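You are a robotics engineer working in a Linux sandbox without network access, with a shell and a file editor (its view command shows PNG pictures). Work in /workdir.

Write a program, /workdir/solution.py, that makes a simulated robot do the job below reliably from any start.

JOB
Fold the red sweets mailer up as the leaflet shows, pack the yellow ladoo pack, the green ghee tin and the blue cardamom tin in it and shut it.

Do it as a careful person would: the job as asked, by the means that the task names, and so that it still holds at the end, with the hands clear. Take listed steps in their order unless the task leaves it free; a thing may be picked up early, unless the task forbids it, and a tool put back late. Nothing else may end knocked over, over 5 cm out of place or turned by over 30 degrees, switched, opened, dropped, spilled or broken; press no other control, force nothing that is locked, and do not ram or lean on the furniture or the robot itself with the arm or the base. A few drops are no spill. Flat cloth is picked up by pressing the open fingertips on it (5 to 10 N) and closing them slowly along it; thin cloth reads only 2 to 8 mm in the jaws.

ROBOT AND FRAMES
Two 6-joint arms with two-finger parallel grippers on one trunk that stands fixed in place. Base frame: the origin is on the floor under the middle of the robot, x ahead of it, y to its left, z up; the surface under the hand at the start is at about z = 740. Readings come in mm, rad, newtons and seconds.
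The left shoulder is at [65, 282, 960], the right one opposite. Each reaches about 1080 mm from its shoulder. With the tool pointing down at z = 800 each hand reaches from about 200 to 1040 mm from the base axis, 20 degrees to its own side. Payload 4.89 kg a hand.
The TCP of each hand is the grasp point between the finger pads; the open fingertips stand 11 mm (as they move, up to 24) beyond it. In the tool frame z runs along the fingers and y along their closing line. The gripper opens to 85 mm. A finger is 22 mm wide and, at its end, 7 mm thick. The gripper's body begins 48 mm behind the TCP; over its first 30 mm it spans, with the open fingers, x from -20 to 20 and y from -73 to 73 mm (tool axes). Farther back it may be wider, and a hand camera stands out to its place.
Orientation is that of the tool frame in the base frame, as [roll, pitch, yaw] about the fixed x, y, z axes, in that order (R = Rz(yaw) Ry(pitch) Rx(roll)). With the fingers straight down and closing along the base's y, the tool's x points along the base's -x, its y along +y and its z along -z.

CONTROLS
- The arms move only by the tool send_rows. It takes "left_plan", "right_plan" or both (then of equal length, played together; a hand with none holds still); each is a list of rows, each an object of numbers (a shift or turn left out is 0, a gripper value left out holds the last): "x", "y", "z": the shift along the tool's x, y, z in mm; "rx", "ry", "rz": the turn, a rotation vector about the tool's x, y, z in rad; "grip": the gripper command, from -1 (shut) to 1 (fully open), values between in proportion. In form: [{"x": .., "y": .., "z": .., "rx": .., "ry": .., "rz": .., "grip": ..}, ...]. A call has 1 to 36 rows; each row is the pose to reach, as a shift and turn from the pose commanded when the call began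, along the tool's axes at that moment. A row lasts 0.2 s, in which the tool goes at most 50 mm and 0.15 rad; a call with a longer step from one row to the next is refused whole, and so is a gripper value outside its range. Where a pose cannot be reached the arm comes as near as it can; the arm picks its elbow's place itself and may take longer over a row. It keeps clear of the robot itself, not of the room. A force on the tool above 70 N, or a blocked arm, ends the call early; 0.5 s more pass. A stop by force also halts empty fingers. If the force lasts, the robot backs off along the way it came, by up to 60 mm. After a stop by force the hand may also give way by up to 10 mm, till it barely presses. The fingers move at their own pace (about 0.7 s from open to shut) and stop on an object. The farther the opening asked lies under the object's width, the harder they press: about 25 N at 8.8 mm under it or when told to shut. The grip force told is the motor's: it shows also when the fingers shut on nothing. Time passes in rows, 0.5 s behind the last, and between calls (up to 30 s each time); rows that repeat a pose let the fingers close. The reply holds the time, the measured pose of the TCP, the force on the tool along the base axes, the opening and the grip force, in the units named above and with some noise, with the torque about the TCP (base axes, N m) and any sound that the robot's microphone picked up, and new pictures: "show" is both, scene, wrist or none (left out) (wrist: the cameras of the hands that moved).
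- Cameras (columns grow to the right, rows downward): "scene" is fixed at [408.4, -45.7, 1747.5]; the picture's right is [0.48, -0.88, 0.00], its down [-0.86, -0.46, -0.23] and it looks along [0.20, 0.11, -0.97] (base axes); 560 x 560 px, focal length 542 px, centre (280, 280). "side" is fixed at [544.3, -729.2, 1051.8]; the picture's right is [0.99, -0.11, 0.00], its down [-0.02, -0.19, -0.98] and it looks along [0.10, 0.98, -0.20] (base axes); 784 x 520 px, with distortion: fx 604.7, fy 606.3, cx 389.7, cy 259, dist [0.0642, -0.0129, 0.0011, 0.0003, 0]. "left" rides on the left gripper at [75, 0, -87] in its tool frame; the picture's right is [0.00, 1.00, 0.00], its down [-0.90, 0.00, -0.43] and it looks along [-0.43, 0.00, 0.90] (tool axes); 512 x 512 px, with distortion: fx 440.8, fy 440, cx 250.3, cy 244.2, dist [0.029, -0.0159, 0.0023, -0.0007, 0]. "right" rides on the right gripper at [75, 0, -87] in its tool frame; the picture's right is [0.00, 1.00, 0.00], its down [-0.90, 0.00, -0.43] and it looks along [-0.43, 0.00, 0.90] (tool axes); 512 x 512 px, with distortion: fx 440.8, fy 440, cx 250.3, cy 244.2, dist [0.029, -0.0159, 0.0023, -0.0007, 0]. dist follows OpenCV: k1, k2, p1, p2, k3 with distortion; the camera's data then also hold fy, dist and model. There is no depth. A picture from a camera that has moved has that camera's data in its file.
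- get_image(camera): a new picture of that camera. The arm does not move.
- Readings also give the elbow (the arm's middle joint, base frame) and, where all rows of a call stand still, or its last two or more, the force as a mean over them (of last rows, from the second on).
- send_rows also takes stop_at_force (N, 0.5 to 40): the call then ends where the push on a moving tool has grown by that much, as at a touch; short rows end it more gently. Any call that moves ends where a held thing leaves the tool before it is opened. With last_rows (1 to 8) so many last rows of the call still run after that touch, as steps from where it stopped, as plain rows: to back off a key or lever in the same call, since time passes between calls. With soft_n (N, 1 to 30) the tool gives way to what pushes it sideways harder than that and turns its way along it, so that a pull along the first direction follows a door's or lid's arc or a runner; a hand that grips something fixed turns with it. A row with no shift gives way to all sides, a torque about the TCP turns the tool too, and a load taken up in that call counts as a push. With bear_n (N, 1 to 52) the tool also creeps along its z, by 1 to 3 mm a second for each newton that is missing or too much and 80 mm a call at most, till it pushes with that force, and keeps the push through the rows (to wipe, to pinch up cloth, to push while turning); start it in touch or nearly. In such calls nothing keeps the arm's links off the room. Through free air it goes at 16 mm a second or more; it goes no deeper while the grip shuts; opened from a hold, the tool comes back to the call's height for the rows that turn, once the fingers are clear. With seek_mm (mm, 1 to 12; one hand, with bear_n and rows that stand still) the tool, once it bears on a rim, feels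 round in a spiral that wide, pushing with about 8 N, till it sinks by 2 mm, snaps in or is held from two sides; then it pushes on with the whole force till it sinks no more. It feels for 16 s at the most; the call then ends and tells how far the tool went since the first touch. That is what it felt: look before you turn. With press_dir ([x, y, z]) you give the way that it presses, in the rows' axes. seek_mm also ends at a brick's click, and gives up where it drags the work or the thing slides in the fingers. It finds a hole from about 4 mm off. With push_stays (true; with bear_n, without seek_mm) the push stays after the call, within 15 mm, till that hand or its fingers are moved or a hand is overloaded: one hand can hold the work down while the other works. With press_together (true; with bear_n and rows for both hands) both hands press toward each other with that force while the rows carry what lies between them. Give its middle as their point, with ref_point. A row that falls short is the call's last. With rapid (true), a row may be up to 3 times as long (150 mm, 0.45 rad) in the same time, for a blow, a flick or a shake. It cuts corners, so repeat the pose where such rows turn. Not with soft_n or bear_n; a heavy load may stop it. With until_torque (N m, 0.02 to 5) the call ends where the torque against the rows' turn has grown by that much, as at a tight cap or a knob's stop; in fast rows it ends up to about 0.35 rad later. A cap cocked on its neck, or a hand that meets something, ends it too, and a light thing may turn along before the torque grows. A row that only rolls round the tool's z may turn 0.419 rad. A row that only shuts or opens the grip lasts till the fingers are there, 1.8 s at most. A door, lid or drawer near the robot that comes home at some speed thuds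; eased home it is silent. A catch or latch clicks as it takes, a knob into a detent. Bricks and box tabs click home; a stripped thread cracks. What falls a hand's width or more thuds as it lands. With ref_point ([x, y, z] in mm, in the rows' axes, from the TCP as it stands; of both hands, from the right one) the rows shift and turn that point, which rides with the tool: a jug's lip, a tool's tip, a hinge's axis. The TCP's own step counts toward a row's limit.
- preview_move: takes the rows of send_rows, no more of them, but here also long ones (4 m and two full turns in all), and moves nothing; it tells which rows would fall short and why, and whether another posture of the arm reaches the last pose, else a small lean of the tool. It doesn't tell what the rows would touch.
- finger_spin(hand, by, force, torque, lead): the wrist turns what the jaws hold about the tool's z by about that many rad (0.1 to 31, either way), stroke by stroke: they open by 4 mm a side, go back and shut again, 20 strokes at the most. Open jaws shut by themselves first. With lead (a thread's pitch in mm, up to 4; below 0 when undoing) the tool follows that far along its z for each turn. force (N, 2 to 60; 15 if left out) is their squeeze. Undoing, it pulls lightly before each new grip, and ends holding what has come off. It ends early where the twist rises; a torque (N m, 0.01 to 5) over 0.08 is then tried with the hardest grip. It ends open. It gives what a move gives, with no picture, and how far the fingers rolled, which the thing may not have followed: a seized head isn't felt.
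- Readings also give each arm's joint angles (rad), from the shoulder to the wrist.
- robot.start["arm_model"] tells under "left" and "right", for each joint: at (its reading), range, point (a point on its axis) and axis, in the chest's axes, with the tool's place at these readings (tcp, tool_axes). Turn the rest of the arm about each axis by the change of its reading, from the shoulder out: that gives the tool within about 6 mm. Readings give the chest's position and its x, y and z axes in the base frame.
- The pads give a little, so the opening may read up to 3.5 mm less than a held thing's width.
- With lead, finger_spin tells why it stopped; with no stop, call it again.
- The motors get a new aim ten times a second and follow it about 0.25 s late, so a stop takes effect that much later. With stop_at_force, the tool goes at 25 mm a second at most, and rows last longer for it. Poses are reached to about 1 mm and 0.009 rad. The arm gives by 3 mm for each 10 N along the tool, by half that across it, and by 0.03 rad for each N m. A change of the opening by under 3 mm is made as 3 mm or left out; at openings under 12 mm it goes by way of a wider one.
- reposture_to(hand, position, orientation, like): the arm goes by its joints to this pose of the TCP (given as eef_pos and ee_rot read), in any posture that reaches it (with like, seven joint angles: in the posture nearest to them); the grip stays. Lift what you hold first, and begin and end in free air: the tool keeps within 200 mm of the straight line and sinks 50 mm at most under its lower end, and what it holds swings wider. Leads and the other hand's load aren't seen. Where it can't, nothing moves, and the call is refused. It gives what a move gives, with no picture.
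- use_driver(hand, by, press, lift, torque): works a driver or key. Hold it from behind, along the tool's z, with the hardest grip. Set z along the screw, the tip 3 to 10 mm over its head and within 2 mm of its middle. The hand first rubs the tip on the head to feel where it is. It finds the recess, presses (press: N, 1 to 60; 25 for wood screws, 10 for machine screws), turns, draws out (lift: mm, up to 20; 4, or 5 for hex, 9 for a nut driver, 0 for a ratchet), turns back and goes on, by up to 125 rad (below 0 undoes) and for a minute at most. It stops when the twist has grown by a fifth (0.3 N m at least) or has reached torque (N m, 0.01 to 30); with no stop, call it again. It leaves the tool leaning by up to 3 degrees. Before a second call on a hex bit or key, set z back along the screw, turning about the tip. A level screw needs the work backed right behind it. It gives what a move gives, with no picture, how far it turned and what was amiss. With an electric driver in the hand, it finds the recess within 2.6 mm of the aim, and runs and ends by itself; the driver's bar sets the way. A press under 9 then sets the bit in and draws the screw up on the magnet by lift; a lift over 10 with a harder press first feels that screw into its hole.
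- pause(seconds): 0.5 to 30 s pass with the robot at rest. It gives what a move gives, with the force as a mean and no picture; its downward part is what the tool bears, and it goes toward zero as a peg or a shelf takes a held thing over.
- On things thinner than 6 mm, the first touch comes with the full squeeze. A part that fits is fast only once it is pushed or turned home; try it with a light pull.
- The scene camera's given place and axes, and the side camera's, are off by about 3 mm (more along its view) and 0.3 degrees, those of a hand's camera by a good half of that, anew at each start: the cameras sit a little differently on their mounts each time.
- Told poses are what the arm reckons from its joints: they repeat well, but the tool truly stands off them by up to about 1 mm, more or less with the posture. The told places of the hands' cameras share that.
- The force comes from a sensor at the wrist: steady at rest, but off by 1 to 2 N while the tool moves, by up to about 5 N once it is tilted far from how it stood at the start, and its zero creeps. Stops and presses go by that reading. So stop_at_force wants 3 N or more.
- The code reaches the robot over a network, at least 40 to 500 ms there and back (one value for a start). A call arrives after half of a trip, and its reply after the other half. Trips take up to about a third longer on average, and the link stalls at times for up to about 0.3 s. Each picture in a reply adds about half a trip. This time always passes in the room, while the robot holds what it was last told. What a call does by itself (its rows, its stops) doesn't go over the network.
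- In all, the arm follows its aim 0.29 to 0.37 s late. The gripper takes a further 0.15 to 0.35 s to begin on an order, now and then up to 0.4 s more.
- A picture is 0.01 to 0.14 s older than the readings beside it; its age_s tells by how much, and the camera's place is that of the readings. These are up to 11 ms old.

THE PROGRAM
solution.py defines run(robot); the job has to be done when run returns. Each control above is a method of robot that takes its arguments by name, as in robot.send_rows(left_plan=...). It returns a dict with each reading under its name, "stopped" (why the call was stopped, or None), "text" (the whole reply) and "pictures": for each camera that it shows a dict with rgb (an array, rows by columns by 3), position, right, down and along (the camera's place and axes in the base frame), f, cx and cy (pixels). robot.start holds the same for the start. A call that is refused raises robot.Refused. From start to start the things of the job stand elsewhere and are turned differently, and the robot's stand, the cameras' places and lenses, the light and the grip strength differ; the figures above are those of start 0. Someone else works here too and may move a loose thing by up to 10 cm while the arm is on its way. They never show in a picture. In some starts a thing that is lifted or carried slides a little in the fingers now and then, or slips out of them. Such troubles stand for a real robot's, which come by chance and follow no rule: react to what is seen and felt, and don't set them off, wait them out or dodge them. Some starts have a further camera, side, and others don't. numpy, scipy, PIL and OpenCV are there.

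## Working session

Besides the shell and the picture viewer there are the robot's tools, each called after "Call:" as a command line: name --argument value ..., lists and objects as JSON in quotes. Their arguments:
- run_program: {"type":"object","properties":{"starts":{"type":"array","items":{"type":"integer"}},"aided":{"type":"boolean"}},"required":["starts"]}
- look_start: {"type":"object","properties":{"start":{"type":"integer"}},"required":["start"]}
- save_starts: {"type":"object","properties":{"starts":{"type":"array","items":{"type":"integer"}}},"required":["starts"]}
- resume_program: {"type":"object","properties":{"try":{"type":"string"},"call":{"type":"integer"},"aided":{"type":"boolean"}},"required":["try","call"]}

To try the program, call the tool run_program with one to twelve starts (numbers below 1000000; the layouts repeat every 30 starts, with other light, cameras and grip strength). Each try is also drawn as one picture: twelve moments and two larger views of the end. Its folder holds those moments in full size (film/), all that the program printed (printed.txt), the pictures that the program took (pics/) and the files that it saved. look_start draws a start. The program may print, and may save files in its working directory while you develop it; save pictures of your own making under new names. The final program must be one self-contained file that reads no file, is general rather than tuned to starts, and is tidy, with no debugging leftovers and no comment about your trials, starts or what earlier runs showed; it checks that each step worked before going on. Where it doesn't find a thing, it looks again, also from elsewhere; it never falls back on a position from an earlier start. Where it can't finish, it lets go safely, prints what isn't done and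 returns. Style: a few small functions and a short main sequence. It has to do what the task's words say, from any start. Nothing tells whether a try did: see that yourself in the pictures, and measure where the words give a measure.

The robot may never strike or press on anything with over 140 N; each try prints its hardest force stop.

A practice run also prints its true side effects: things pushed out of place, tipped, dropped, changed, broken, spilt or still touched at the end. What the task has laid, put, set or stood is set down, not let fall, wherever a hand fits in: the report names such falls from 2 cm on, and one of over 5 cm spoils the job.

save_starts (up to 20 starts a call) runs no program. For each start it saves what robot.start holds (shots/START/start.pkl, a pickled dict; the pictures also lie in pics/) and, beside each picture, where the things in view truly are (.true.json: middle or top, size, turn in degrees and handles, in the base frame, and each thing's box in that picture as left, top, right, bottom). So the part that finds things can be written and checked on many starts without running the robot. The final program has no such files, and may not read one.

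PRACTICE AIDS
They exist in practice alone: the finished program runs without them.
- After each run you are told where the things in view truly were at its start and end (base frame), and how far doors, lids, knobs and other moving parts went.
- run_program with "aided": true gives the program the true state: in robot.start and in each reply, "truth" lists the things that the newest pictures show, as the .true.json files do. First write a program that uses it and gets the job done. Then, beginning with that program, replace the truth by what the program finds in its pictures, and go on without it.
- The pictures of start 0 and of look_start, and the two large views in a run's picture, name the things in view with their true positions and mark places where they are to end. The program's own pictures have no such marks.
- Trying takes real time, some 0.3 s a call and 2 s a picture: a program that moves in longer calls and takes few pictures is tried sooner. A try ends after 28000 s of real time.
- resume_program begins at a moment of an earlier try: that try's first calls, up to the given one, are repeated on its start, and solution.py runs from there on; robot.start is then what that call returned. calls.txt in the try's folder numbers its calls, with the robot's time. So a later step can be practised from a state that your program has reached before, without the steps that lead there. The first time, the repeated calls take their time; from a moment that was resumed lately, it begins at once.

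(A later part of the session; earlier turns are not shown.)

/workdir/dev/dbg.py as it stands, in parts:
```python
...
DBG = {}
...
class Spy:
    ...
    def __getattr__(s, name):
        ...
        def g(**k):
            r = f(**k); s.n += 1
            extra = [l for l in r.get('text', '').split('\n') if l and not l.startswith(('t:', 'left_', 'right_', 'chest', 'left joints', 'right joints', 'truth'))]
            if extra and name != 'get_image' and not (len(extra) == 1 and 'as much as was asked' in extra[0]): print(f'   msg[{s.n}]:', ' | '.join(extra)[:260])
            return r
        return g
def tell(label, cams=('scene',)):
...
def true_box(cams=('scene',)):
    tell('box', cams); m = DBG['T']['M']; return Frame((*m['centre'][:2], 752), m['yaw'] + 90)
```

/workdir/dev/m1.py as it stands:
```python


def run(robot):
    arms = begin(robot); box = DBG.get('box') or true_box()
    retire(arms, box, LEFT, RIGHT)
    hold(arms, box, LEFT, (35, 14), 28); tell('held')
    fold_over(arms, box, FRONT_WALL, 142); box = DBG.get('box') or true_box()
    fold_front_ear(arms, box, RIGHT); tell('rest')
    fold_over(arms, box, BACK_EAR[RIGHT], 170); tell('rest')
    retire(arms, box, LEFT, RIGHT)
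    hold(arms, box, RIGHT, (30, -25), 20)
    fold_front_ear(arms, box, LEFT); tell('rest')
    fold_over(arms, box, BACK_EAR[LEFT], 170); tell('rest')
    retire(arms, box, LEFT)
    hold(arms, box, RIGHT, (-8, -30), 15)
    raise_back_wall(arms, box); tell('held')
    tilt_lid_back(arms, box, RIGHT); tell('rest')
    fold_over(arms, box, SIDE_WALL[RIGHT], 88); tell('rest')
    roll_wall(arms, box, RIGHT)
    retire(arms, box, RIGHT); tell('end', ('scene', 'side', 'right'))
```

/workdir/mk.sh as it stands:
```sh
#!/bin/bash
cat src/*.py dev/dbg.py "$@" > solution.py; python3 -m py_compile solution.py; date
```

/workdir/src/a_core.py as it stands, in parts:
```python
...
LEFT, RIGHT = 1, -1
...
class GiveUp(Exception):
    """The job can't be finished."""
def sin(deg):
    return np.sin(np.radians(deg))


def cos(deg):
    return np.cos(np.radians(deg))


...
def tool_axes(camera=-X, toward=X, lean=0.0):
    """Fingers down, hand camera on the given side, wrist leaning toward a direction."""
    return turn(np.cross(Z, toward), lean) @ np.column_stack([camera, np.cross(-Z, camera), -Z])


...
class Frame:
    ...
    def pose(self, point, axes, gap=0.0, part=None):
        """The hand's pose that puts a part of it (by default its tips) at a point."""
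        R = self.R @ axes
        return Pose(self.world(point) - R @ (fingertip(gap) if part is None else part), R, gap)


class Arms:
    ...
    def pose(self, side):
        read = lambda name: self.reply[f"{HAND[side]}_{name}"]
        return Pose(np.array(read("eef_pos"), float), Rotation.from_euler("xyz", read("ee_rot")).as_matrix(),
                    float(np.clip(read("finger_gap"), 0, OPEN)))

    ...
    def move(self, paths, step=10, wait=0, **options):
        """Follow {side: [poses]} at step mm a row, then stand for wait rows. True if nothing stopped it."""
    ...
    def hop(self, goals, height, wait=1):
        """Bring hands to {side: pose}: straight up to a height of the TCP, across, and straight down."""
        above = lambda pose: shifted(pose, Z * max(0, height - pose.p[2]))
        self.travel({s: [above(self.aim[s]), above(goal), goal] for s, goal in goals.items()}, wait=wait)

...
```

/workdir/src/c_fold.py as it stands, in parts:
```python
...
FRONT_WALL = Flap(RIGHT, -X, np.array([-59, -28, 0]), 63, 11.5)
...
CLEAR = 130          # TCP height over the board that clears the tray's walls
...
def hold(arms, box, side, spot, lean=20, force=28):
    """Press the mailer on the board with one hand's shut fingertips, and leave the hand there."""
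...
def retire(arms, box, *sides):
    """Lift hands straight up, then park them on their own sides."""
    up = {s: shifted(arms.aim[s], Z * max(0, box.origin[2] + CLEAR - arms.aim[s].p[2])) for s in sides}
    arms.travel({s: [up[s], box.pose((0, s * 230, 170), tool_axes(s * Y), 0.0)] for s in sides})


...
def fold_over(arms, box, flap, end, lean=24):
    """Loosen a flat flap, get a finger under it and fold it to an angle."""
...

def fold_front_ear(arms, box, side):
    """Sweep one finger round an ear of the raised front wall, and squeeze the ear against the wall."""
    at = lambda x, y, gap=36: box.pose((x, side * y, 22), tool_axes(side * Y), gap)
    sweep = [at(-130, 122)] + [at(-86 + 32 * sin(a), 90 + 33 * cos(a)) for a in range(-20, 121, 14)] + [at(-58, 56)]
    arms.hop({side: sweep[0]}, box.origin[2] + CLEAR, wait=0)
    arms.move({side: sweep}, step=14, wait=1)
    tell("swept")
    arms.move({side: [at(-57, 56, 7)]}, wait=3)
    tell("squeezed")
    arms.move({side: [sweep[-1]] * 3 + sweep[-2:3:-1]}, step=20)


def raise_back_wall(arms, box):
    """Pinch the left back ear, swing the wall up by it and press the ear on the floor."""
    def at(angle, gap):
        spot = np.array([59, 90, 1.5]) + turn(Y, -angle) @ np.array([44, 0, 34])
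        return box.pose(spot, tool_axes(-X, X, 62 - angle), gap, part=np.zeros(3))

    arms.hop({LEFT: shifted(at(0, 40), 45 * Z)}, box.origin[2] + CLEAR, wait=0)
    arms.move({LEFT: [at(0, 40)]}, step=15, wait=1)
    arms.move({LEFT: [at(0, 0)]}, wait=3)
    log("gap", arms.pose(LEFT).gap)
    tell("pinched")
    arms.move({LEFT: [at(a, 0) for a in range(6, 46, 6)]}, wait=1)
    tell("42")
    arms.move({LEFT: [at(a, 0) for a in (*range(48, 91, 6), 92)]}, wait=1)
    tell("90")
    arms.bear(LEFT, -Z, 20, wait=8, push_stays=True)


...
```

Call:
run_program --starts '[0]' --aided true

```text
start 0: the program ran to its end; ended at 237 s after 154 calls; force stops 1, the hardest at 70 N; side effects: mailer left side is still touched; picture: runs/022_start0/film.png
truly, at the start (base frame, mm): red sweets mailer middle [600.0, 219.0, 753.0], turned -89.0 degrees; yellow ladoo pack middle [768.0, -110.0, 770.0], turned 34.0 degrees; red sweets mailer inside top [604.0, 219.0, 755.0], turned -89.0 degrees; green ghee tin middle [697.0, 12.0, 770.0], turned 160.0 degrees; blue cardamom tin middle [580.0, -134.0, 767.0], turned -45.0 degrees; red sweets mailer left front ear middle [508.0, 333.0, 753.0], turned to -0.0 degrees (shut 90.0, open 0.0); red sweets mailer front wall middle [509.0, 217.0, 753.0], turned to 0.0 degrees (shut 90.0, open 0.0); red sweets mailer left outer wall middle [597.0, 344.0, 753.0], turned to 0.0 degrees (shut 90.0, open 0.0); red sweets mailer left wall top middle [597.0, 378.0, 753.0], turned to -0.0 degrees (shut 90.0, open 0.0); red sweets mailer left inner wall middle [596.0, 413.0, 753.0], turned to -0.0 degrees (shut 90.0, open 0.0); red sweets mailer left back ear middle [687.0, 336.0, 753.0], turned to 0.0 degrees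 (shut 90.0, open 0.0); red sweets mailer back wall middle [690.0, 220.0, 753.0], turned to -0.0 degrees (shut 90.0, open 0.0); red sweets mailer right front ear middle [512.0, 101.0, 753.0], turned to -0.0 degrees (shut 90.0, open 0.0); red sweets mailer right outer wall middle [602.0, 94.0, 753.0], turned to 0.0 degrees (shut 90.0, open 0.0); pale packing board middle [684.0, 145.0, 746.0], turned -89.0 degrees; red sweets mailer right inner wall middle [603.0, 24.0, 753.0], turned to -0.0 degrees (shut 90.0, open 0.0)
truly, at the end (base frame, mm): red sweets mailer middle [628.0, 185.0, 754.0], turned -84.0 degrees; yellow ladoo pack middle [768.0, -110.0, 770.0], turned 34.0 degrees; red sweets mailer inside top [632.0, 185.0, 755.0], turned -84.0 degrees; green ghee tin middle [726.0, 8.0, 770.0], turned 175.0 degrees; blue cardamom tin middle [580.0, -134.0, 767.0], turned -45.0 degrees; red sweets mailer left outer wall middle [615.0, 309.0, 753.0], turned to -0.0 degrees (shut 90.0, open 0.0); red sweets mailer left wall top middle [611.0, 344.0, 754.0], turned to 1.2 degrees (shut 90.0, open 0.0); red sweets mailer left front ear middle [554.0, 293.0, 784.0], turned to 14.5 degrees (shut 90.0, open 0.0); red sweets mailer left inner wall middle [608.0, 378.0, 754.0], turned to 0.0 degrees (shut 90.0, open 0.0); red sweets mailer left back ear middle [705.0, 309.0, 754.0], turned to 1.1 degrees (shut 90.0, open 0.0); red sweets mailer front wall middle [559.0, 178.0, 783.0], turned to 72.3 degrees (shut 90.0, open 0.0); red sweets mailer back wall middle [718.0, 194.0, 754.0], turned to 0.0 degrees (shut 90.0, open 0.0); red sweets mailer left lid wing middle [796.0, 308.0, 754.0], turned to 1.3 degrees (shut 90.0, open 0.0); pale packing board middle [684.0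, 145.0, 746.0], turned -89.0 degrees; red sweets mailer right front ear middle [573.0, 63.0, 783.0], turned to 4.1 degrees (shut 90.0, open 0.0); red sweets mailer right inner wall middle [647.0, -8.0, 753.0], turned to 0.0 degrees (shut 90.0, open 0.0)
truly, parts that move: red sweets mailer left front ear turns from 90 (shut) to 0 (open) degrees: -0 at the start, -7.5 to 32.6 on the way, 14.5 at the end; red sweets mailer front wall turns from 90 (shut) to 0 (open) degrees: 0 at the start, 0 to 138.6 on the way, 72.3 at the end; red sweets mailer left outer wall turns from 90 (shut) to 0 (open) degrees: 0 at the start, -3.6 to 0.5 on the way, -0 at the end; red sweets mailer left wall top turns from 90 (shut) to 0 (open) degrees: -0 at the start, -0 to 2.9 on the way, 1.2 at the end; red sweets mailer left inner wall turns from 90 (shut) to 0 (open) degrees: -0 at the start, -0 to 0.1 on the way, 0 at the end; red sweets mailer left back ear turns from 90 (shut) to 0 (open) degrees: 0 at the start, 0 to 1.2 on the way, 1.1 at the end; red sweets mailer back wall turns from 90 (shut) to 0 (open) degrees: -0 at the start, -0 to -0 on the way, 0 at the end; red sweets mailer right front ear turns from 90 (shut) to 0 (open) degrees: -0 at the start, -7.5 to 4.1 on the way, 4.1 at the end
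ilted: M[627,185,753] y-84.0 t0 fw=72 lfe=14 | L[-3,1,20] R[0,0,0]
   msg[109]: stops so far: 1, the hardest at 70 N
[110] rest: M[627,185,753] y-84.0 t0 fw=72 lfe=14 rfe=4 | L[-3,1,21] R[0,0,1]
   msg[111]: stops so far: 1, the hardest at 70 N
   msg[112]: stops so far: 1, the hardest at 70 N
   msg[113]: stops so far: 1, the hardest at 70 N
   msg[114]: stops so far: 1, the hardest at 70 N
   msg[115]: stops so far: 1, the hardest at 70 N
   msg[116]: stops so far: 1, the hardest at 70 N
   msg[117]: stops so far: 1, the hardest at 70 N
   msg[118]: stops so far: 1, the hardest at 70 N
   msg[119]: stops so far: 1, the hardest at 70 N
   msg[120]: stops so far: 1, the hardest at 70 N
   msg[121]: stops so far: 1, the hardest at 70 N
   msg[122]: stops so far: 1, the hardest at 70 N
   loosen 2.2 [1.1, 9.0, 3.2]
   msg[123]: stops so far: 1, the hardest at 70 N
[124] lifted: M[627,185,754] y-84.0 t0 fw=72 lfe=14 rfe=4 | L[-2,1,21] R[0,-1,-2]
   msg[125]: stops so far: 1, the hardest at 70 N
   msg[126]: stops so far: 1, the hardest at 70 N
[127] loose: M[627,185,754] y-84.0 t0 fw=72 lfe=14 rfe=4 | L[-2,1,20] R[-1,0,0]
   msg[128]: stops so far: 1, the hardest at 70 N
[129] hooked: M[627,185,754] y-84.0 t0 fw=72 lfe=14 rfe=4 | L[-2,1,20] R[0,-1,-1]
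   msg[130]: stops so far: 1, the hardest at 70 N
[131] folded: M[627,185,754] y-84.0 t0 fw=72 lfe=14 rfe=4 | L[-2,1,21] R[-1,0,0]
   msg[132]: stops so far: 1, the hardest at 70 N
[133] rest: M[627,185,754] y-84.0 t0 fw=72 lfe=14 rfe=4 | L[-2,1,20] R[-1,0,0]
   msg[134]: stops so far: 1, the hardest at 70 N
   msg[135]: stops so far: 1, the hardest at 70 N
[136] stood: M[627,185,754] y-84.0 t0 fw=72 lfe=14 rfe=4 | L[-1,1,21] R[-1,0,0]
   msg[137]: stops so far: 1, the hardest at 70 N
[138] 50: M[627,185,754] y-84.0 t0 fw=72 lfe=14 rfe=4 | L[-2,1,20] R[-1,0,0]
   msg[139]: stops so far: 1, the hardest at 70 N
[141] 100: M[627,185,754] y-84.0 t0 fw=72 lfe=14 rfe=4 | L[-1,1,21] R[-1,0,1]
   msg[142]: stops so far: 1, the hardest at 70 N
[144] 150: M[628,185,754] y-84.0 t0 fw=72 lfe=14 rfe=4 | L[-1,1,21] R[-1,0,-1]
   msg[145]: stops so far: 1, the hardest at 70 N
   pinch 0.0
[147] pinched: M[628,185,754] y-84.0 t0 fw=72 lfe=14 rfe=4 | L[-1,1,20] R[-1,1,-1]
   msg[148]: stops so far: 1, the hardest at 70 N
[150] let go: M[628,185,754] y-84.0 t0 fw=72 lfe=14 rfe=4 | L[-1,1,20] R[-1,1,-1]
   msg[151]: stops so far: 1, the hardest at 70 N
[154] end: M[628,185,754] y-84.0 t0 fw=72 lfe=14 rfe=4 | L[-1,1,20] R[-1,1,-1]
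```

```bash
cd /workdir; grep -v "stops so far: 1, the hardest at 70 N$" runs/022_start0/printed.txt | head -32 | cut -c1-200; sed -i "s/'right joints', 'truth'))\]/'right joints', 'truth', 'stops so far'))]/" dev/dbg.py
```

```text
[1] box: M[600,219,753] y-89.0 t0  | L[0,0,0] R[0,0,0]
[7] held: M[600,219,753] y-89.0 t0  | L[-5,-1,28] R[0,0,0]
   loosen 11.0 [8.7, -0.7, -0.3]
[18] lifted: M[603,219,753] y-88.0 t0 fw=26 | L[0,2,28] R[-11,-1,0]
[21] loose: M[603,219,753] y-88.0 t0 fw=7 | L[-1,2,28] R[0,0,1]
[23] hooked: M[604,219,753] y-88.0 t0 fw=36 | L[1,3,27] R[-8,-1,0]
[25] folded: M[604,219,753] y-88.0 t0 fw=139 lfe=-8 rfe=-8 | L[1,3,27] R[-6,-1,6]
[27] box: M[604,219,753] y-88.0 t0 fw=72 | L[1,2,27] R[0,0,0]
[30] swept: M[606,221,753] y-87.0 t0 fw=126 | L[-1,7,28] R[-4,-3,1]
[32] squeezed: M[606,221,753] y-87.0 t0 fw=112 rfe=4 | L[-1,7,28] R[-3,0,1]
   msg[33]: stops so far: 1, the hardest at 70 N | stopped in row 3 (left hand): the force on the tool passed its limit at 70 N (the readings are from after the stop); the commanded pose is now the me
[34] rest: M[608,221,753] y-86.0 t0 fw=123 | L[0,-1,4] R[-3,-1,2]
   loosen 3.1 [1.0, 7.9, 2.8]
[49] lifted: M[610,223,753] y-85.0 t0 fw=72 | L[-1,1,5] R[-1,0,-1]
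[52] loose: M[610,223,753] y-85.0 t0 fw=72 | L[-1,1,5] R[0,0,0]
[54] hooked: M[610,223,753] y-85.0 t0 fw=72 | L[-1,1,5] R[0,-1,-1]
[56] folded: M[610,223,753] y-85.0 t0 fw=72 | L[-1,1,5] R[-1,0,0]
[58] rest: M[610,223,753] y-85.0 t0 fw=72 | L[-1,2,5] R[-1,0,0]
   msg[61]: stops so far: 1, the hardest at 70 N | stopped in row 6 (right hand): the force on the tool changed by as much as was asked; the commanded pose now lies on the row's line, as far along as 
[66] swept: M[629,181,755] y-83.0 t1 fw=99 lfe=33 low=-4 lwt=3 rfe=4 | L[-14,29,9] R[6,-15,27]
[68] squeezed: M[628,181,753] y-83.0 t0 fw=97 lfe=17 rfe=4 | L[-3,3,1] R[4,-12,26]
[70] rest: M[628,184,753] y-84.0 t0 fw=72 lfe=14 rfe=4 | L[0,0,0] R[5,-7,27]
   loosen 1.2 [-0.0, -10.4, -1.0]
[81] lifted: M[628,184,753] y-84.0 t0 fw=72 lfe=14 rfe=4 | L[0,0,1] R[4,-6,27]
[84] loose: M[628,184,753] y-84.0 t0 fw=72 lfe=14 rfe=4 | L[0,0,2] R[3,-8,28]
[86] hooked: M[628,184,753] y-84.0 t0 fw=72 lfe=14 rfe=4 | L[-1,1,2] R[3,-8,29]
[88] folded: M[628,184,753] y-84.0 t0 fw=72 lfe=14 rfe=4 | L[0,0,2] R[3,-7,29]
[90] rest: M[628,184,753] y-84.0 t0 fw=72 lfe=14 rfe=4 | L[-1,0,2] R[3,-7,29]
   msg[93]: stops so far: 1, the hardest at 70 N | stopped in row 3 (right hand): the force on the tool changed by as much as was asked; the commanded pose now lies on the row's line, as far along as 
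   gap 0.0
[99] pinched: M[627,185,753] y-84.0 t0 fw=72 lfe=14 rfe=4 | L[-1,-1,2] R[-5,-3,28]
[101] 42: M[627,185,753] y-84.0 t0 fw=72 lfe=14 rfe=4 | L[0,-1,0] R[-4,-3,28]
```

```bash
cd /workdir; python3 - <<'E'
s=open('src/c_fold.py').read()
a=s.index('def fold_front_ear'); b=s.index('def raise_back_wall')
s=s[:a]+'''def fold_front_ear(arms, box, side, wall=72):
    """Sweep one finger round an ear of the raised front wall, and squeeze the ear against the wall."""
    up, inner = -X * cos(wall) + Z * sin(wall), X * sin(wall) + Z * cos(wall)

    def at(depth, y, height=26, gap=36):
        point = -59 * X + 1.5 * Z + depth * inner + side * y * Y + height * up
        return box.pose(point, tool_axes(side * Y, -X, 90 - wall), gap)

    def round_ear(a):
        reach, finger = np.interp(a, (0, 45, 80), (40, 36, 25)), np.interp(a, (70, 110), (13, 0))
        return at(reach * sin(a) - 1.5 * cos(a) - finger - 18, 101 + reach * cos(a) + 1.5 * sin(a))

    sweep = [round_ear(a) for a in range(-10, 151, 10)] + [at(-8, 60)]
    arms.hop({side: at(-62, 141, 42)}, box.origin[2] + CLEAR, wait=0)
    arms.move({side: sweep[:7]}, step=12, wait=1)
    tell("50")
    arms.move({side: sweep[7:]}, step=12, wait=1)
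    tell("swept")
    arms.move({side: [at(2, 58, gap=20), at(2, 58, gap=7)]}, wait=3)
    tell("squeezed")
    arms.move({side: [at(2, 58, gap=20)] * 2 + sweep[:7:-1]}, step=20)


'''+s[b:]
open('src/c_fold.py','w').write(s)
m=open('dev/m1.py').read()
m=m.replace("""box = DBG.get('box') or true_box()
    retire(arms, box, LEFT, RIGHT)
    hold(arms, box, LEFT, (35, 14), 28); tell('held')
    fold_over(arms, box, FRONT_WALL, 142); box = DBG.get('box') or true_box()""","""box = DBG.get('box') or true_box()""")
open('dev/m3.py','w').write(m)
d=open('dev/dbg.py').read()
d=d.replace("            return r\n        return g","            if 'passed its limit' in str(r.get('stopped')): raise GiveUp('force stop')\n            return r\n        return g")
open('dev/dbg.py','w').write(d)
E
./mk.sh dev/m3.py; python3 -m dev.dry 600 219
```

```text
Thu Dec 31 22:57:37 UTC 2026
box 600.0 219.0 time 168
   fold_over:352 {'arms': (18, 'link/link')}
```

Call:
resume_program --try "022_start0" --call 27 --aided true

```text
start 0: the program ran to its end; ended at 233 s after 122 calls; force stops 0; side effects: mailer left back ear is still touched; picture: runs/023_start0/film.png
truly, at the start (base frame, mm): red sweets mailer middle [600.0, 219.0, 753.0], turned -89.0 degrees; yellow ladoo pack middle [768.0, -110.0, 770.0], turned 34.0 degrees; red sweets mailer inside top [604.0, 219.0, 755.0], turned -89.0 degrees; green ghee tin middle [697.0, 12.0, 770.0], turned 160.0 degrees; blue cardamom tin middle [580.0, -134.0, 767.0], turned -45.0 degrees; red sweets mailer left front ear middle [508.0, 333.0, 753.0], turned to -0.0 degrees (shut 90.0, open 0.0); red sweets mailer front wall middle [509.0, 217.0, 753.0], turned to 0.0 degrees (shut 90.0, open 0.0); red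 sweets mailer left outer wall middle [597.0, 344.0, 753.0], turned to 0.0 degrees (shut 90.0, open 0.0); red sweets mailer left wall top middle [597.0, 378.0, 753.0], turned to -0.0 degrees (shut 90.0, open 0.0); red sweets mailer left inner wall middle [596.0, 413.0, 753.0], turned to -0.0 degrees (shut 90.0, open 0.0); red sweets mailer left back ear middle [687.0, 336.0, 753.0], turned to 0.0 degrees (shut 90.0, open 0.0); red sweets mailer back wall middle [690.0, 220.0, 753.0], turned to -0.0 degrees (shut 90.0, open 0.0); red sweets mailer right front ear middle [512.0, 101.0, 753.0], turned to -0.0 degrees (shut 90.0, open 0.0); red sweets mailer right outer wall middle [602.0, 94.0, 753.0], turned to 0.0 degrees (shut 90.0, open 0.0); pale packing board middle [684.0, 145.0, 746.0], turned -89.0 degrees; red sweets mailer right inner wall middle [603.0, 24.0, 753.0], turned to -0.0 degrees (shut 90.0, open 0.0)
truly, at the end (base frame, mm): red sweets mailer middle [606.0, 217.0, 754.0], turned -86.0 degrees; yellow ladoo pack middle [768.0, -110.0, 770.0], turned 34.0 degrees; red sweets mailer inside top [610.0, 218.0, 755.0], turned -86.0 degrees; green ghee tin middle [699.0, 13.0, 770.0], turned 161.0 degrees; blue cardamom tin middle [580.0, -134.0, 767.0], turned -45.0 degrees; red sweets mailer left back ear middle [634.0, 310.0, 785.0], turned to 88.3 degrees (shut 90.0, open 0.0); red sweets mailer left outer wall middle [597.0, 342.0, 754.0], turned to 0.1 degrees (shut 90.0, open 0.0); red sweets mailer left front ear middle [551.0, 301.0, 792.0], turned to 96.0 degrees (shut 90.0, open 0.0); red sweets mailer left wall top middle [595.0, 377.0, 754.0], turned to -0.0 degrees (shut 90.0, open 0.0); red sweets mailer left lid wing middle [682.0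, 329.0, 870.0], turned to 0.0 degrees (shut 90.0, open 0.0); red sweets mailer back wall middle [667.0, 222.0, 785.0], turned to 87.5 degrees (shut 90.0, open 0.0); red sweets mailer left inner wall middle [592.0, 411.0, 754.0], turned to -0.0 degrees (shut 90.0, open 0.0); red sweets mailer lid middle [689.0, 223.0, 870.0], turned to -19.0 degrees (shut 90.0, open 0.0); red sweets mailer front wall middle [534.0, 212.0, 781.0], turned to 63.5 degrees (shut 90.0, open 0.0); red sweets mailer right lid wing middle [697.0, 118.0, 871.0], turned to 0.0 degrees (shut 90.0, open 0.0); red sweets mailer right back ear middle [647.0, 130.0, 785.0], turned to 89.7 degrees (shut 90.0, open 0.0)
truly, parts that move: red sweets mailer left front ear turns from 90 (shut) to 0 (open) degrees: -0 at the start, -7.5 to 172 on the way, 96 at the end; red sweets mailer front wall turns from 90 (shut) to 0 (open) degrees: 0 at the start, 0 to 138.6 on the way, 63.5 at the end; red sweets mailer left outer wall turns from 90 (shut) to 0 (open) degrees: 0 at the start, 0 to 0.1 on the way, 0.1 at the end; red sweets mailer left wall top turns from 90 (shut) to 0 (open) degrees: -0 at the start, -0 to -0 on the way, -0 at the end; red sweets mailer left inner wall turns from 90 (shut) to 0 (open) degrees: -0 at the start, -0 to -0 on the way, -0 at the end; red sweets mailer left back ear turns from 90 (shut) to 0 (open) degrees: 0 at the start, 0 to 170.7 on the way, 88.3 at the end; red sweets mailer back wall turns from 90 (shut) to 0 (open) degrees: -0 at the start, -0 to 87.5 on the way, 87.5 at the end; red sweets mailer right front ear turns from 90 (shut) to 0 (open) degrees: -0 at the start, -7.5 to 172 on the way, 90.7 at the end
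swept: M[603,219,753] y-88.0 t0 fw=64 lfe=162 rbe=90 rfe=96 | L[1,0,0] R[-3,-2,28]
[39] squeezed: M[603,219,753] y-88.0 t0 fw=72 lfe=172 rbe=90 rfe=96 | L[0,0,-1] R[-3,-2,29]
[41] rest: M[603,219,753] y-88.0 t0 fw=63 lfe=96 rbe=90 rfe=96 | L[0,0,0] R[-2,-2,28]
   loosen 5.9 [0.9, -3.5, -0.8]
[48] lifted: M[603,219,753] y-88.0 t0 fw=63 lbe=27 rbe=90 rfe=96 | L[0,4,1] R[-2,-1,29]
[51] loose: M[603,219,753] y-88.0 t0 fw=63 lbe=8 rbe=90 rfe=96 | L[-1,0,2] R[-2,-2,29]
[53] hooked: M[603,219,753] y-88.0 t0 fw=63 lbe=47 rbe=90 rfe=96 | L[-1,2,2] R[-2,-2,28]
[55] folded: M[604,219,753] y-88.0 t0 fw=63 lbe=171 rbe=90 rfe=96 | L[-1,0,3] R[-2,-1,28]
[57] rest: M[604,219,753] y-88.0 t0 fw=63 lbe=90 rbe=90 rfe=96 | L[0,0,2] R[-2,-1,28]
   gap 2.9
[66] pinched: M[603,219,753] y-88.0 t0 fw=63 lbe=90 rbe=90 rfe=96 | L[-3,-2,3] R[-5,-3,29]
[68] 42: M[603,219,754] y-87.0 t0 bw=38 fw=63 lbe=89 lfe=96 rbe=90 rfe=96 | L[2,-1,-8] R[-6,0,27]
[70] 90: M[603,219,753] y-87.0 t0 bw=87 fw=63 lbe=90 lfe=96 rbe=90 rfe=96 | L[3,-2,1] R[-4,2,28]
[72] held: M[603,219,753] y-87.0 t0 bw=87 fw=63 lbe=90 lfe=96 rbe=90 rfe=96 | L[-1,0,11] R[-3,2,28]
[75] tilted: M[606,218,753] y-86.0 t0 bw=87 fw=63 lbe=88 lfe=96 lid=-42 | L[0,0,13] R[-2,1,2]
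[77] rest: M[607,217,753] y-85.0 t0 bw=87 fw=63 lbe=88 lfe=96 lid=-19 | L[-2,0,12] R[0,0,-1]
   loosen 2.3 [-1.1, 8.8, 3.4]
[92] lifted: M[607,217,754] y-85.0 t0 bw=87 lbe=88 lfe=96 rbe=90 rfe=96 | L[-1,0,12] R[-1,0,0]
[95] loose: M[607,217,754] y-86.0 t0 bw=87 lbe=88 lfe=96 rfe=96 | L[-2,0,12] R[-1,0,0]
[97] hooked: M[607,217,754] y-86.0 t0 bw=87 lbe=88 lfe=96 rfe=96 | L[-1,0,12] R[0,0,0]
[99] folded: M[607,217,754] y-86.0 t0 bw=87 lbe=88 lfe=96 lid=-19 rbe=90 rfe=96 | L[-2,0,12] R[-1,-1,-1]
[101] rest: M[607,217,754] y-86.0 t0 bw=87 lbe=88 lfe=96 rfe=96 | L[-2,0,11] R[-1,0,-1]
[104] stood: M[607,217,754] y-86.0 t0 bw=87 lbe=88 lfe=96 rbe=90 rfe=96 | L[-1,0,12] R[-1,0,0]
[106] 50: M[607,217,754] y-86.0 t0 bw=87 lbe=88 lfe=96 rbe=90 rfe=96 | L[-2,0,12] R[-1,0,0]
[109] 100: M[607,217,754] y-86.0 t0 bw=87 fw=63 lbe=88 lfe=96 rbe=90 rfe=96 | L[-1,0,12] R[0,0,0]
[112] 150: M[607,217,754] y-86.0 t0 bw=87 fw=63 lbe=88 lfe=96 rbe=90 rfe=96 | L[-1,0,12] R[-1,1,0]
   pinch 3.6
[115] pinched: M[607,217,754] y-86.0 t0 bw=87 lbe=88 lfe=96 rbe=90 rfe=92 | L[-1,0,11] R[-3,-2,0]
[118] let go: M[606,217,754] y-86.0 t0 bw=87 lbe=88 lfe=96 rbe=90 rfe=91 | L[-1,0,11] R[-2,1,0]
[122] end: M[606,217,754] y-86.0 t0 bw=88 fw=64 lbe=88 lfe=96 lid=-19 rbe=90 | L[-1,0,11] R[0,1,0]
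```

```bash
cd /workdir; ls; cat mk.sh; wc -l src/*.py dev/*.py
```

```text
__pycache__
dev
geo0.py
grip_view.py
mk.sh
mont.py
pics
rect.py
runs
shots
solution.py
src
start0
t1.py
v
#!/bin/bash
cat src/*.py dev/dbg.py "$@" > solution.py; python3 -m py_compile solution.py; date
  157 src/a_core.py
  151 src/c_fold.py
   42 dev/arm.py
    9 dev/cam.py
   34 dev/dbg.py
   55 dev/dry.py
   22 dev/e1.py
   33 dev/e2.py
   32 dev/e3.py
   50 dev/e4.py
   20 dev/e5.py
  107 dev/lib.py
   20 dev/m1.py
   13 dev/m2.py
   17 dev/m3.py
  762 total
```

```bash
cd /workdir; cat src/a_core.py
```

```text
"""Fold the red sweets mailer, pack the three goods in it and shut it.

Lengths are in mm, angles in degrees, forces in N. The mailer's frame has its
origin on the board under the middle of the floor panel, X toward the lid,
Y to the left and Z up. A side is +1 (left) or -1 (right).
"""
from collections import namedtuple

import cv2
import numpy as np
from scipy.optimize import least_squares
from scipy.spatial.transform import Rotation

LEFT, RIGHT = 1, -1
HAND = {LEFT: "left", RIGHT: "right"}
X, Y, Z = np.eye(3)
OPEN = 85.0
STIFFNESS = 3.2      # N per mm of an arm that pushes on something rigid

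Pose = namedtuple("Pose", "p R gap")


class GiveUp(Exception):
    """The job can't be finished."""


def sin(deg):
    return np.sin(np.radians(deg))


def cos(deg):
    return np.cos(np.radians(deg))


def unit(v):
    return np.asarray(v, float) / np.linalg.norm(v)


def turn(axis, deg):
    return Rotation.from_rotvec(unit(axis) * np.radians(deg)).as_matrix()


def wrap(deg, period=360):
    return (deg + period / 2) % period - period / 2


def tool_axes(camera=-X, toward=X, lean=0.0):
    """Fingers down, hand camera on the given side, wrist leaning toward a direction."""
    return turn(np.cross(Z, toward), lean) @ np.column_stack([camera, np.cross(-Z, camera), -Z])


def fingertip(gap, finger=0):
    """In the tool frame: the inner edge of a fingertip (+1, -1), or the middle between both (0)."""
    return np.array([0, finger * gap / 2, np.sqrt(57.15 ** 2 - (gap / 2 - 5.5) ** 2) - 32.4])


def shifted(pose, by):
    return pose._replace(p=pose.p + by)


class Frame:
    """An upright frame, given in the base frame."""

    def __init__(self, origin, yaw):
        self.origin, self.yaw, self.R = np.array(origin, float), yaw, turn(Z, yaw)

    def world(self, points):
        return np.asarray(points, float) @ self.R.T + self.origin

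    def local(self, points):
        return (np.asarray(points, float) - self.origin) @ self.R

    def pose(self, point, axes, gap=0.0, part=None):
        """The hand's pose that puts a part of it (by default its tips) at a point."""
        R = self.R @ axes
        return Pose(self.world(point) - R @ (fingertip(gap) if part is None else part), R, gap)


class Arms:
    """Sends paths of absolute poses and keeps track of what was commanded."""

    def __init__(self, robot):
        self.robot, self.reply = robot, robot.start
        self.aim = {s: self.pose(s) for s in HAND}

    def pose(self, side):
        read = lambda name: self.reply[f"{HAND[side]}_{name}"]
        return Pose(np.array(read("eef_pos"), float), Rotation.from_euler("xyz", read("ee_rot")).as_matrix(),
                    float(np.clip(read("finger_gap"), 0, OPEN)))

    def force(self, side):
        name = HAND[side]
        return np.array(self.reply.get(f"{name}_mean force", self.reply[f"{name}_contact_force"]), float)

    def _steps(self, paths, step):
        """Cut the paths into rows of the same number for all hands."""
        rows = {s: [self.aim[s]] for s in paths}
        for goals in zip(*paths.values()):
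            legs = {s: (rows[s][-1], b, Rotation.from_matrix(rows[s][-1].R.T @ b.R)) for s, b in zip(paths, goals)}
            n = max(int(max(np.linalg.norm(b.p - a.p) / step, spin.magnitude() / 0.14) - 1e-3) + 1
                    for a, b, spin in legs.values())
            for s, (a, b, spin) in legs.items():
                rows[s] += [Pose(a.p + (b.p - a.p) * k / n, a.R @ Rotation.from_rotvec(spin.as_rotvec() * k / n).as_matrix(), b.gap)
                            for k in range(1, n + 1)]
        return {s: r[1:] for s, r in rows.items()}

    def _plan(self, side, poses):
        p, R, _ = self.aim[side]
        return [dict(zip(("x", "y", "z", "rx", "ry", "rz", "grip"), map(float, (
            *R.T @ (q.p - p), *Rotation.from_matrix(R.T @ q.R).as_rotvec(), 2 * q.gap / OPEN - 1)))) for q in poses]

    def move(self, paths, step=10, wait=0, **options):
        """Follow {side: [poses]} at step mm a row, then stand for wait rows. True if nothing stopped it."""
        rows = {s: r + r[-1:] * wait for s, r in self._steps(paths, step).items()}
        count = len(next(iter(rows.values())))
        for first in range(0, count, 36):
            part = {s: r[first:first + 36] for s, r in rows.items()}
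            self.reply = self.robot.send_rows(**{f"{HAND[s]}_plan": self._plan(s, r) for s, r in part.items()}, **options)
            for s, r in part.items():
                self.aim[s] = r[-1]
                if self.reply["stopped"] or "bear_n" in options:
                    self.aim[s] = self.pose(s)._replace(gap=r[-1].gap)
            if self.reply["stopped"]:
                return False
        return True

    def travel(self, paths, step=45, wait=1):
        """Move through free air, and take up from the pose that was reached."""
        if not self.move(paths, step, wait):
            raise GiveUp(f"a hand was stopped on its way ({self.reply['stopped']})")
        for s in paths:
            self.aim[s] = self.pose(s)._replace(gap=self.aim[s].gap)

    def hop(self, goals, height, wait=1):
        """Bring hands to {side: pose}: straight up to a height of the TCP, across, and straight down."""
        above = lambda pose: shifted(pose, Z * max(0, height - pose.p[2]))
        self.travel({s: [above(self.aim[s]), above(goal), goal] for s, goal in goals.items()}, wait=wait)

    def touch(self, side, way, force=3.0, step=1.5):
        """Move by a vector until the hand meets something. True if it did."""
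        return not self.move({side: [shifted(self.aim[side], way)]}, step, stop_at_force=force)

    def lean_on(self, side, direction, force, idle, first, tries=7):
        """Step along a direction until the hand, at rest, pushes with about a force. Returns the push."""
        step = first
        for _ in range(tries):
            self.move({side: [shifted(self.aim[side], step * direction)]}, wait=2)
            push = (idle - self.force(side)) @ direction
            if abs(push - force) < 1:
                break
            step = min(1.5, (force - push) / STIFFNESS)
        return push

    def bear(self, side, direction, force, path=None, step=10, wait=0, **options):
        """Push with a force along a direction, standing still or following a path."""
        along = self.aim[side].R.T @ direction
        self.move({side: path or [self.aim[side]]}, step, wait, bear_n=force, press_dir=along.tolist(), **options)
```

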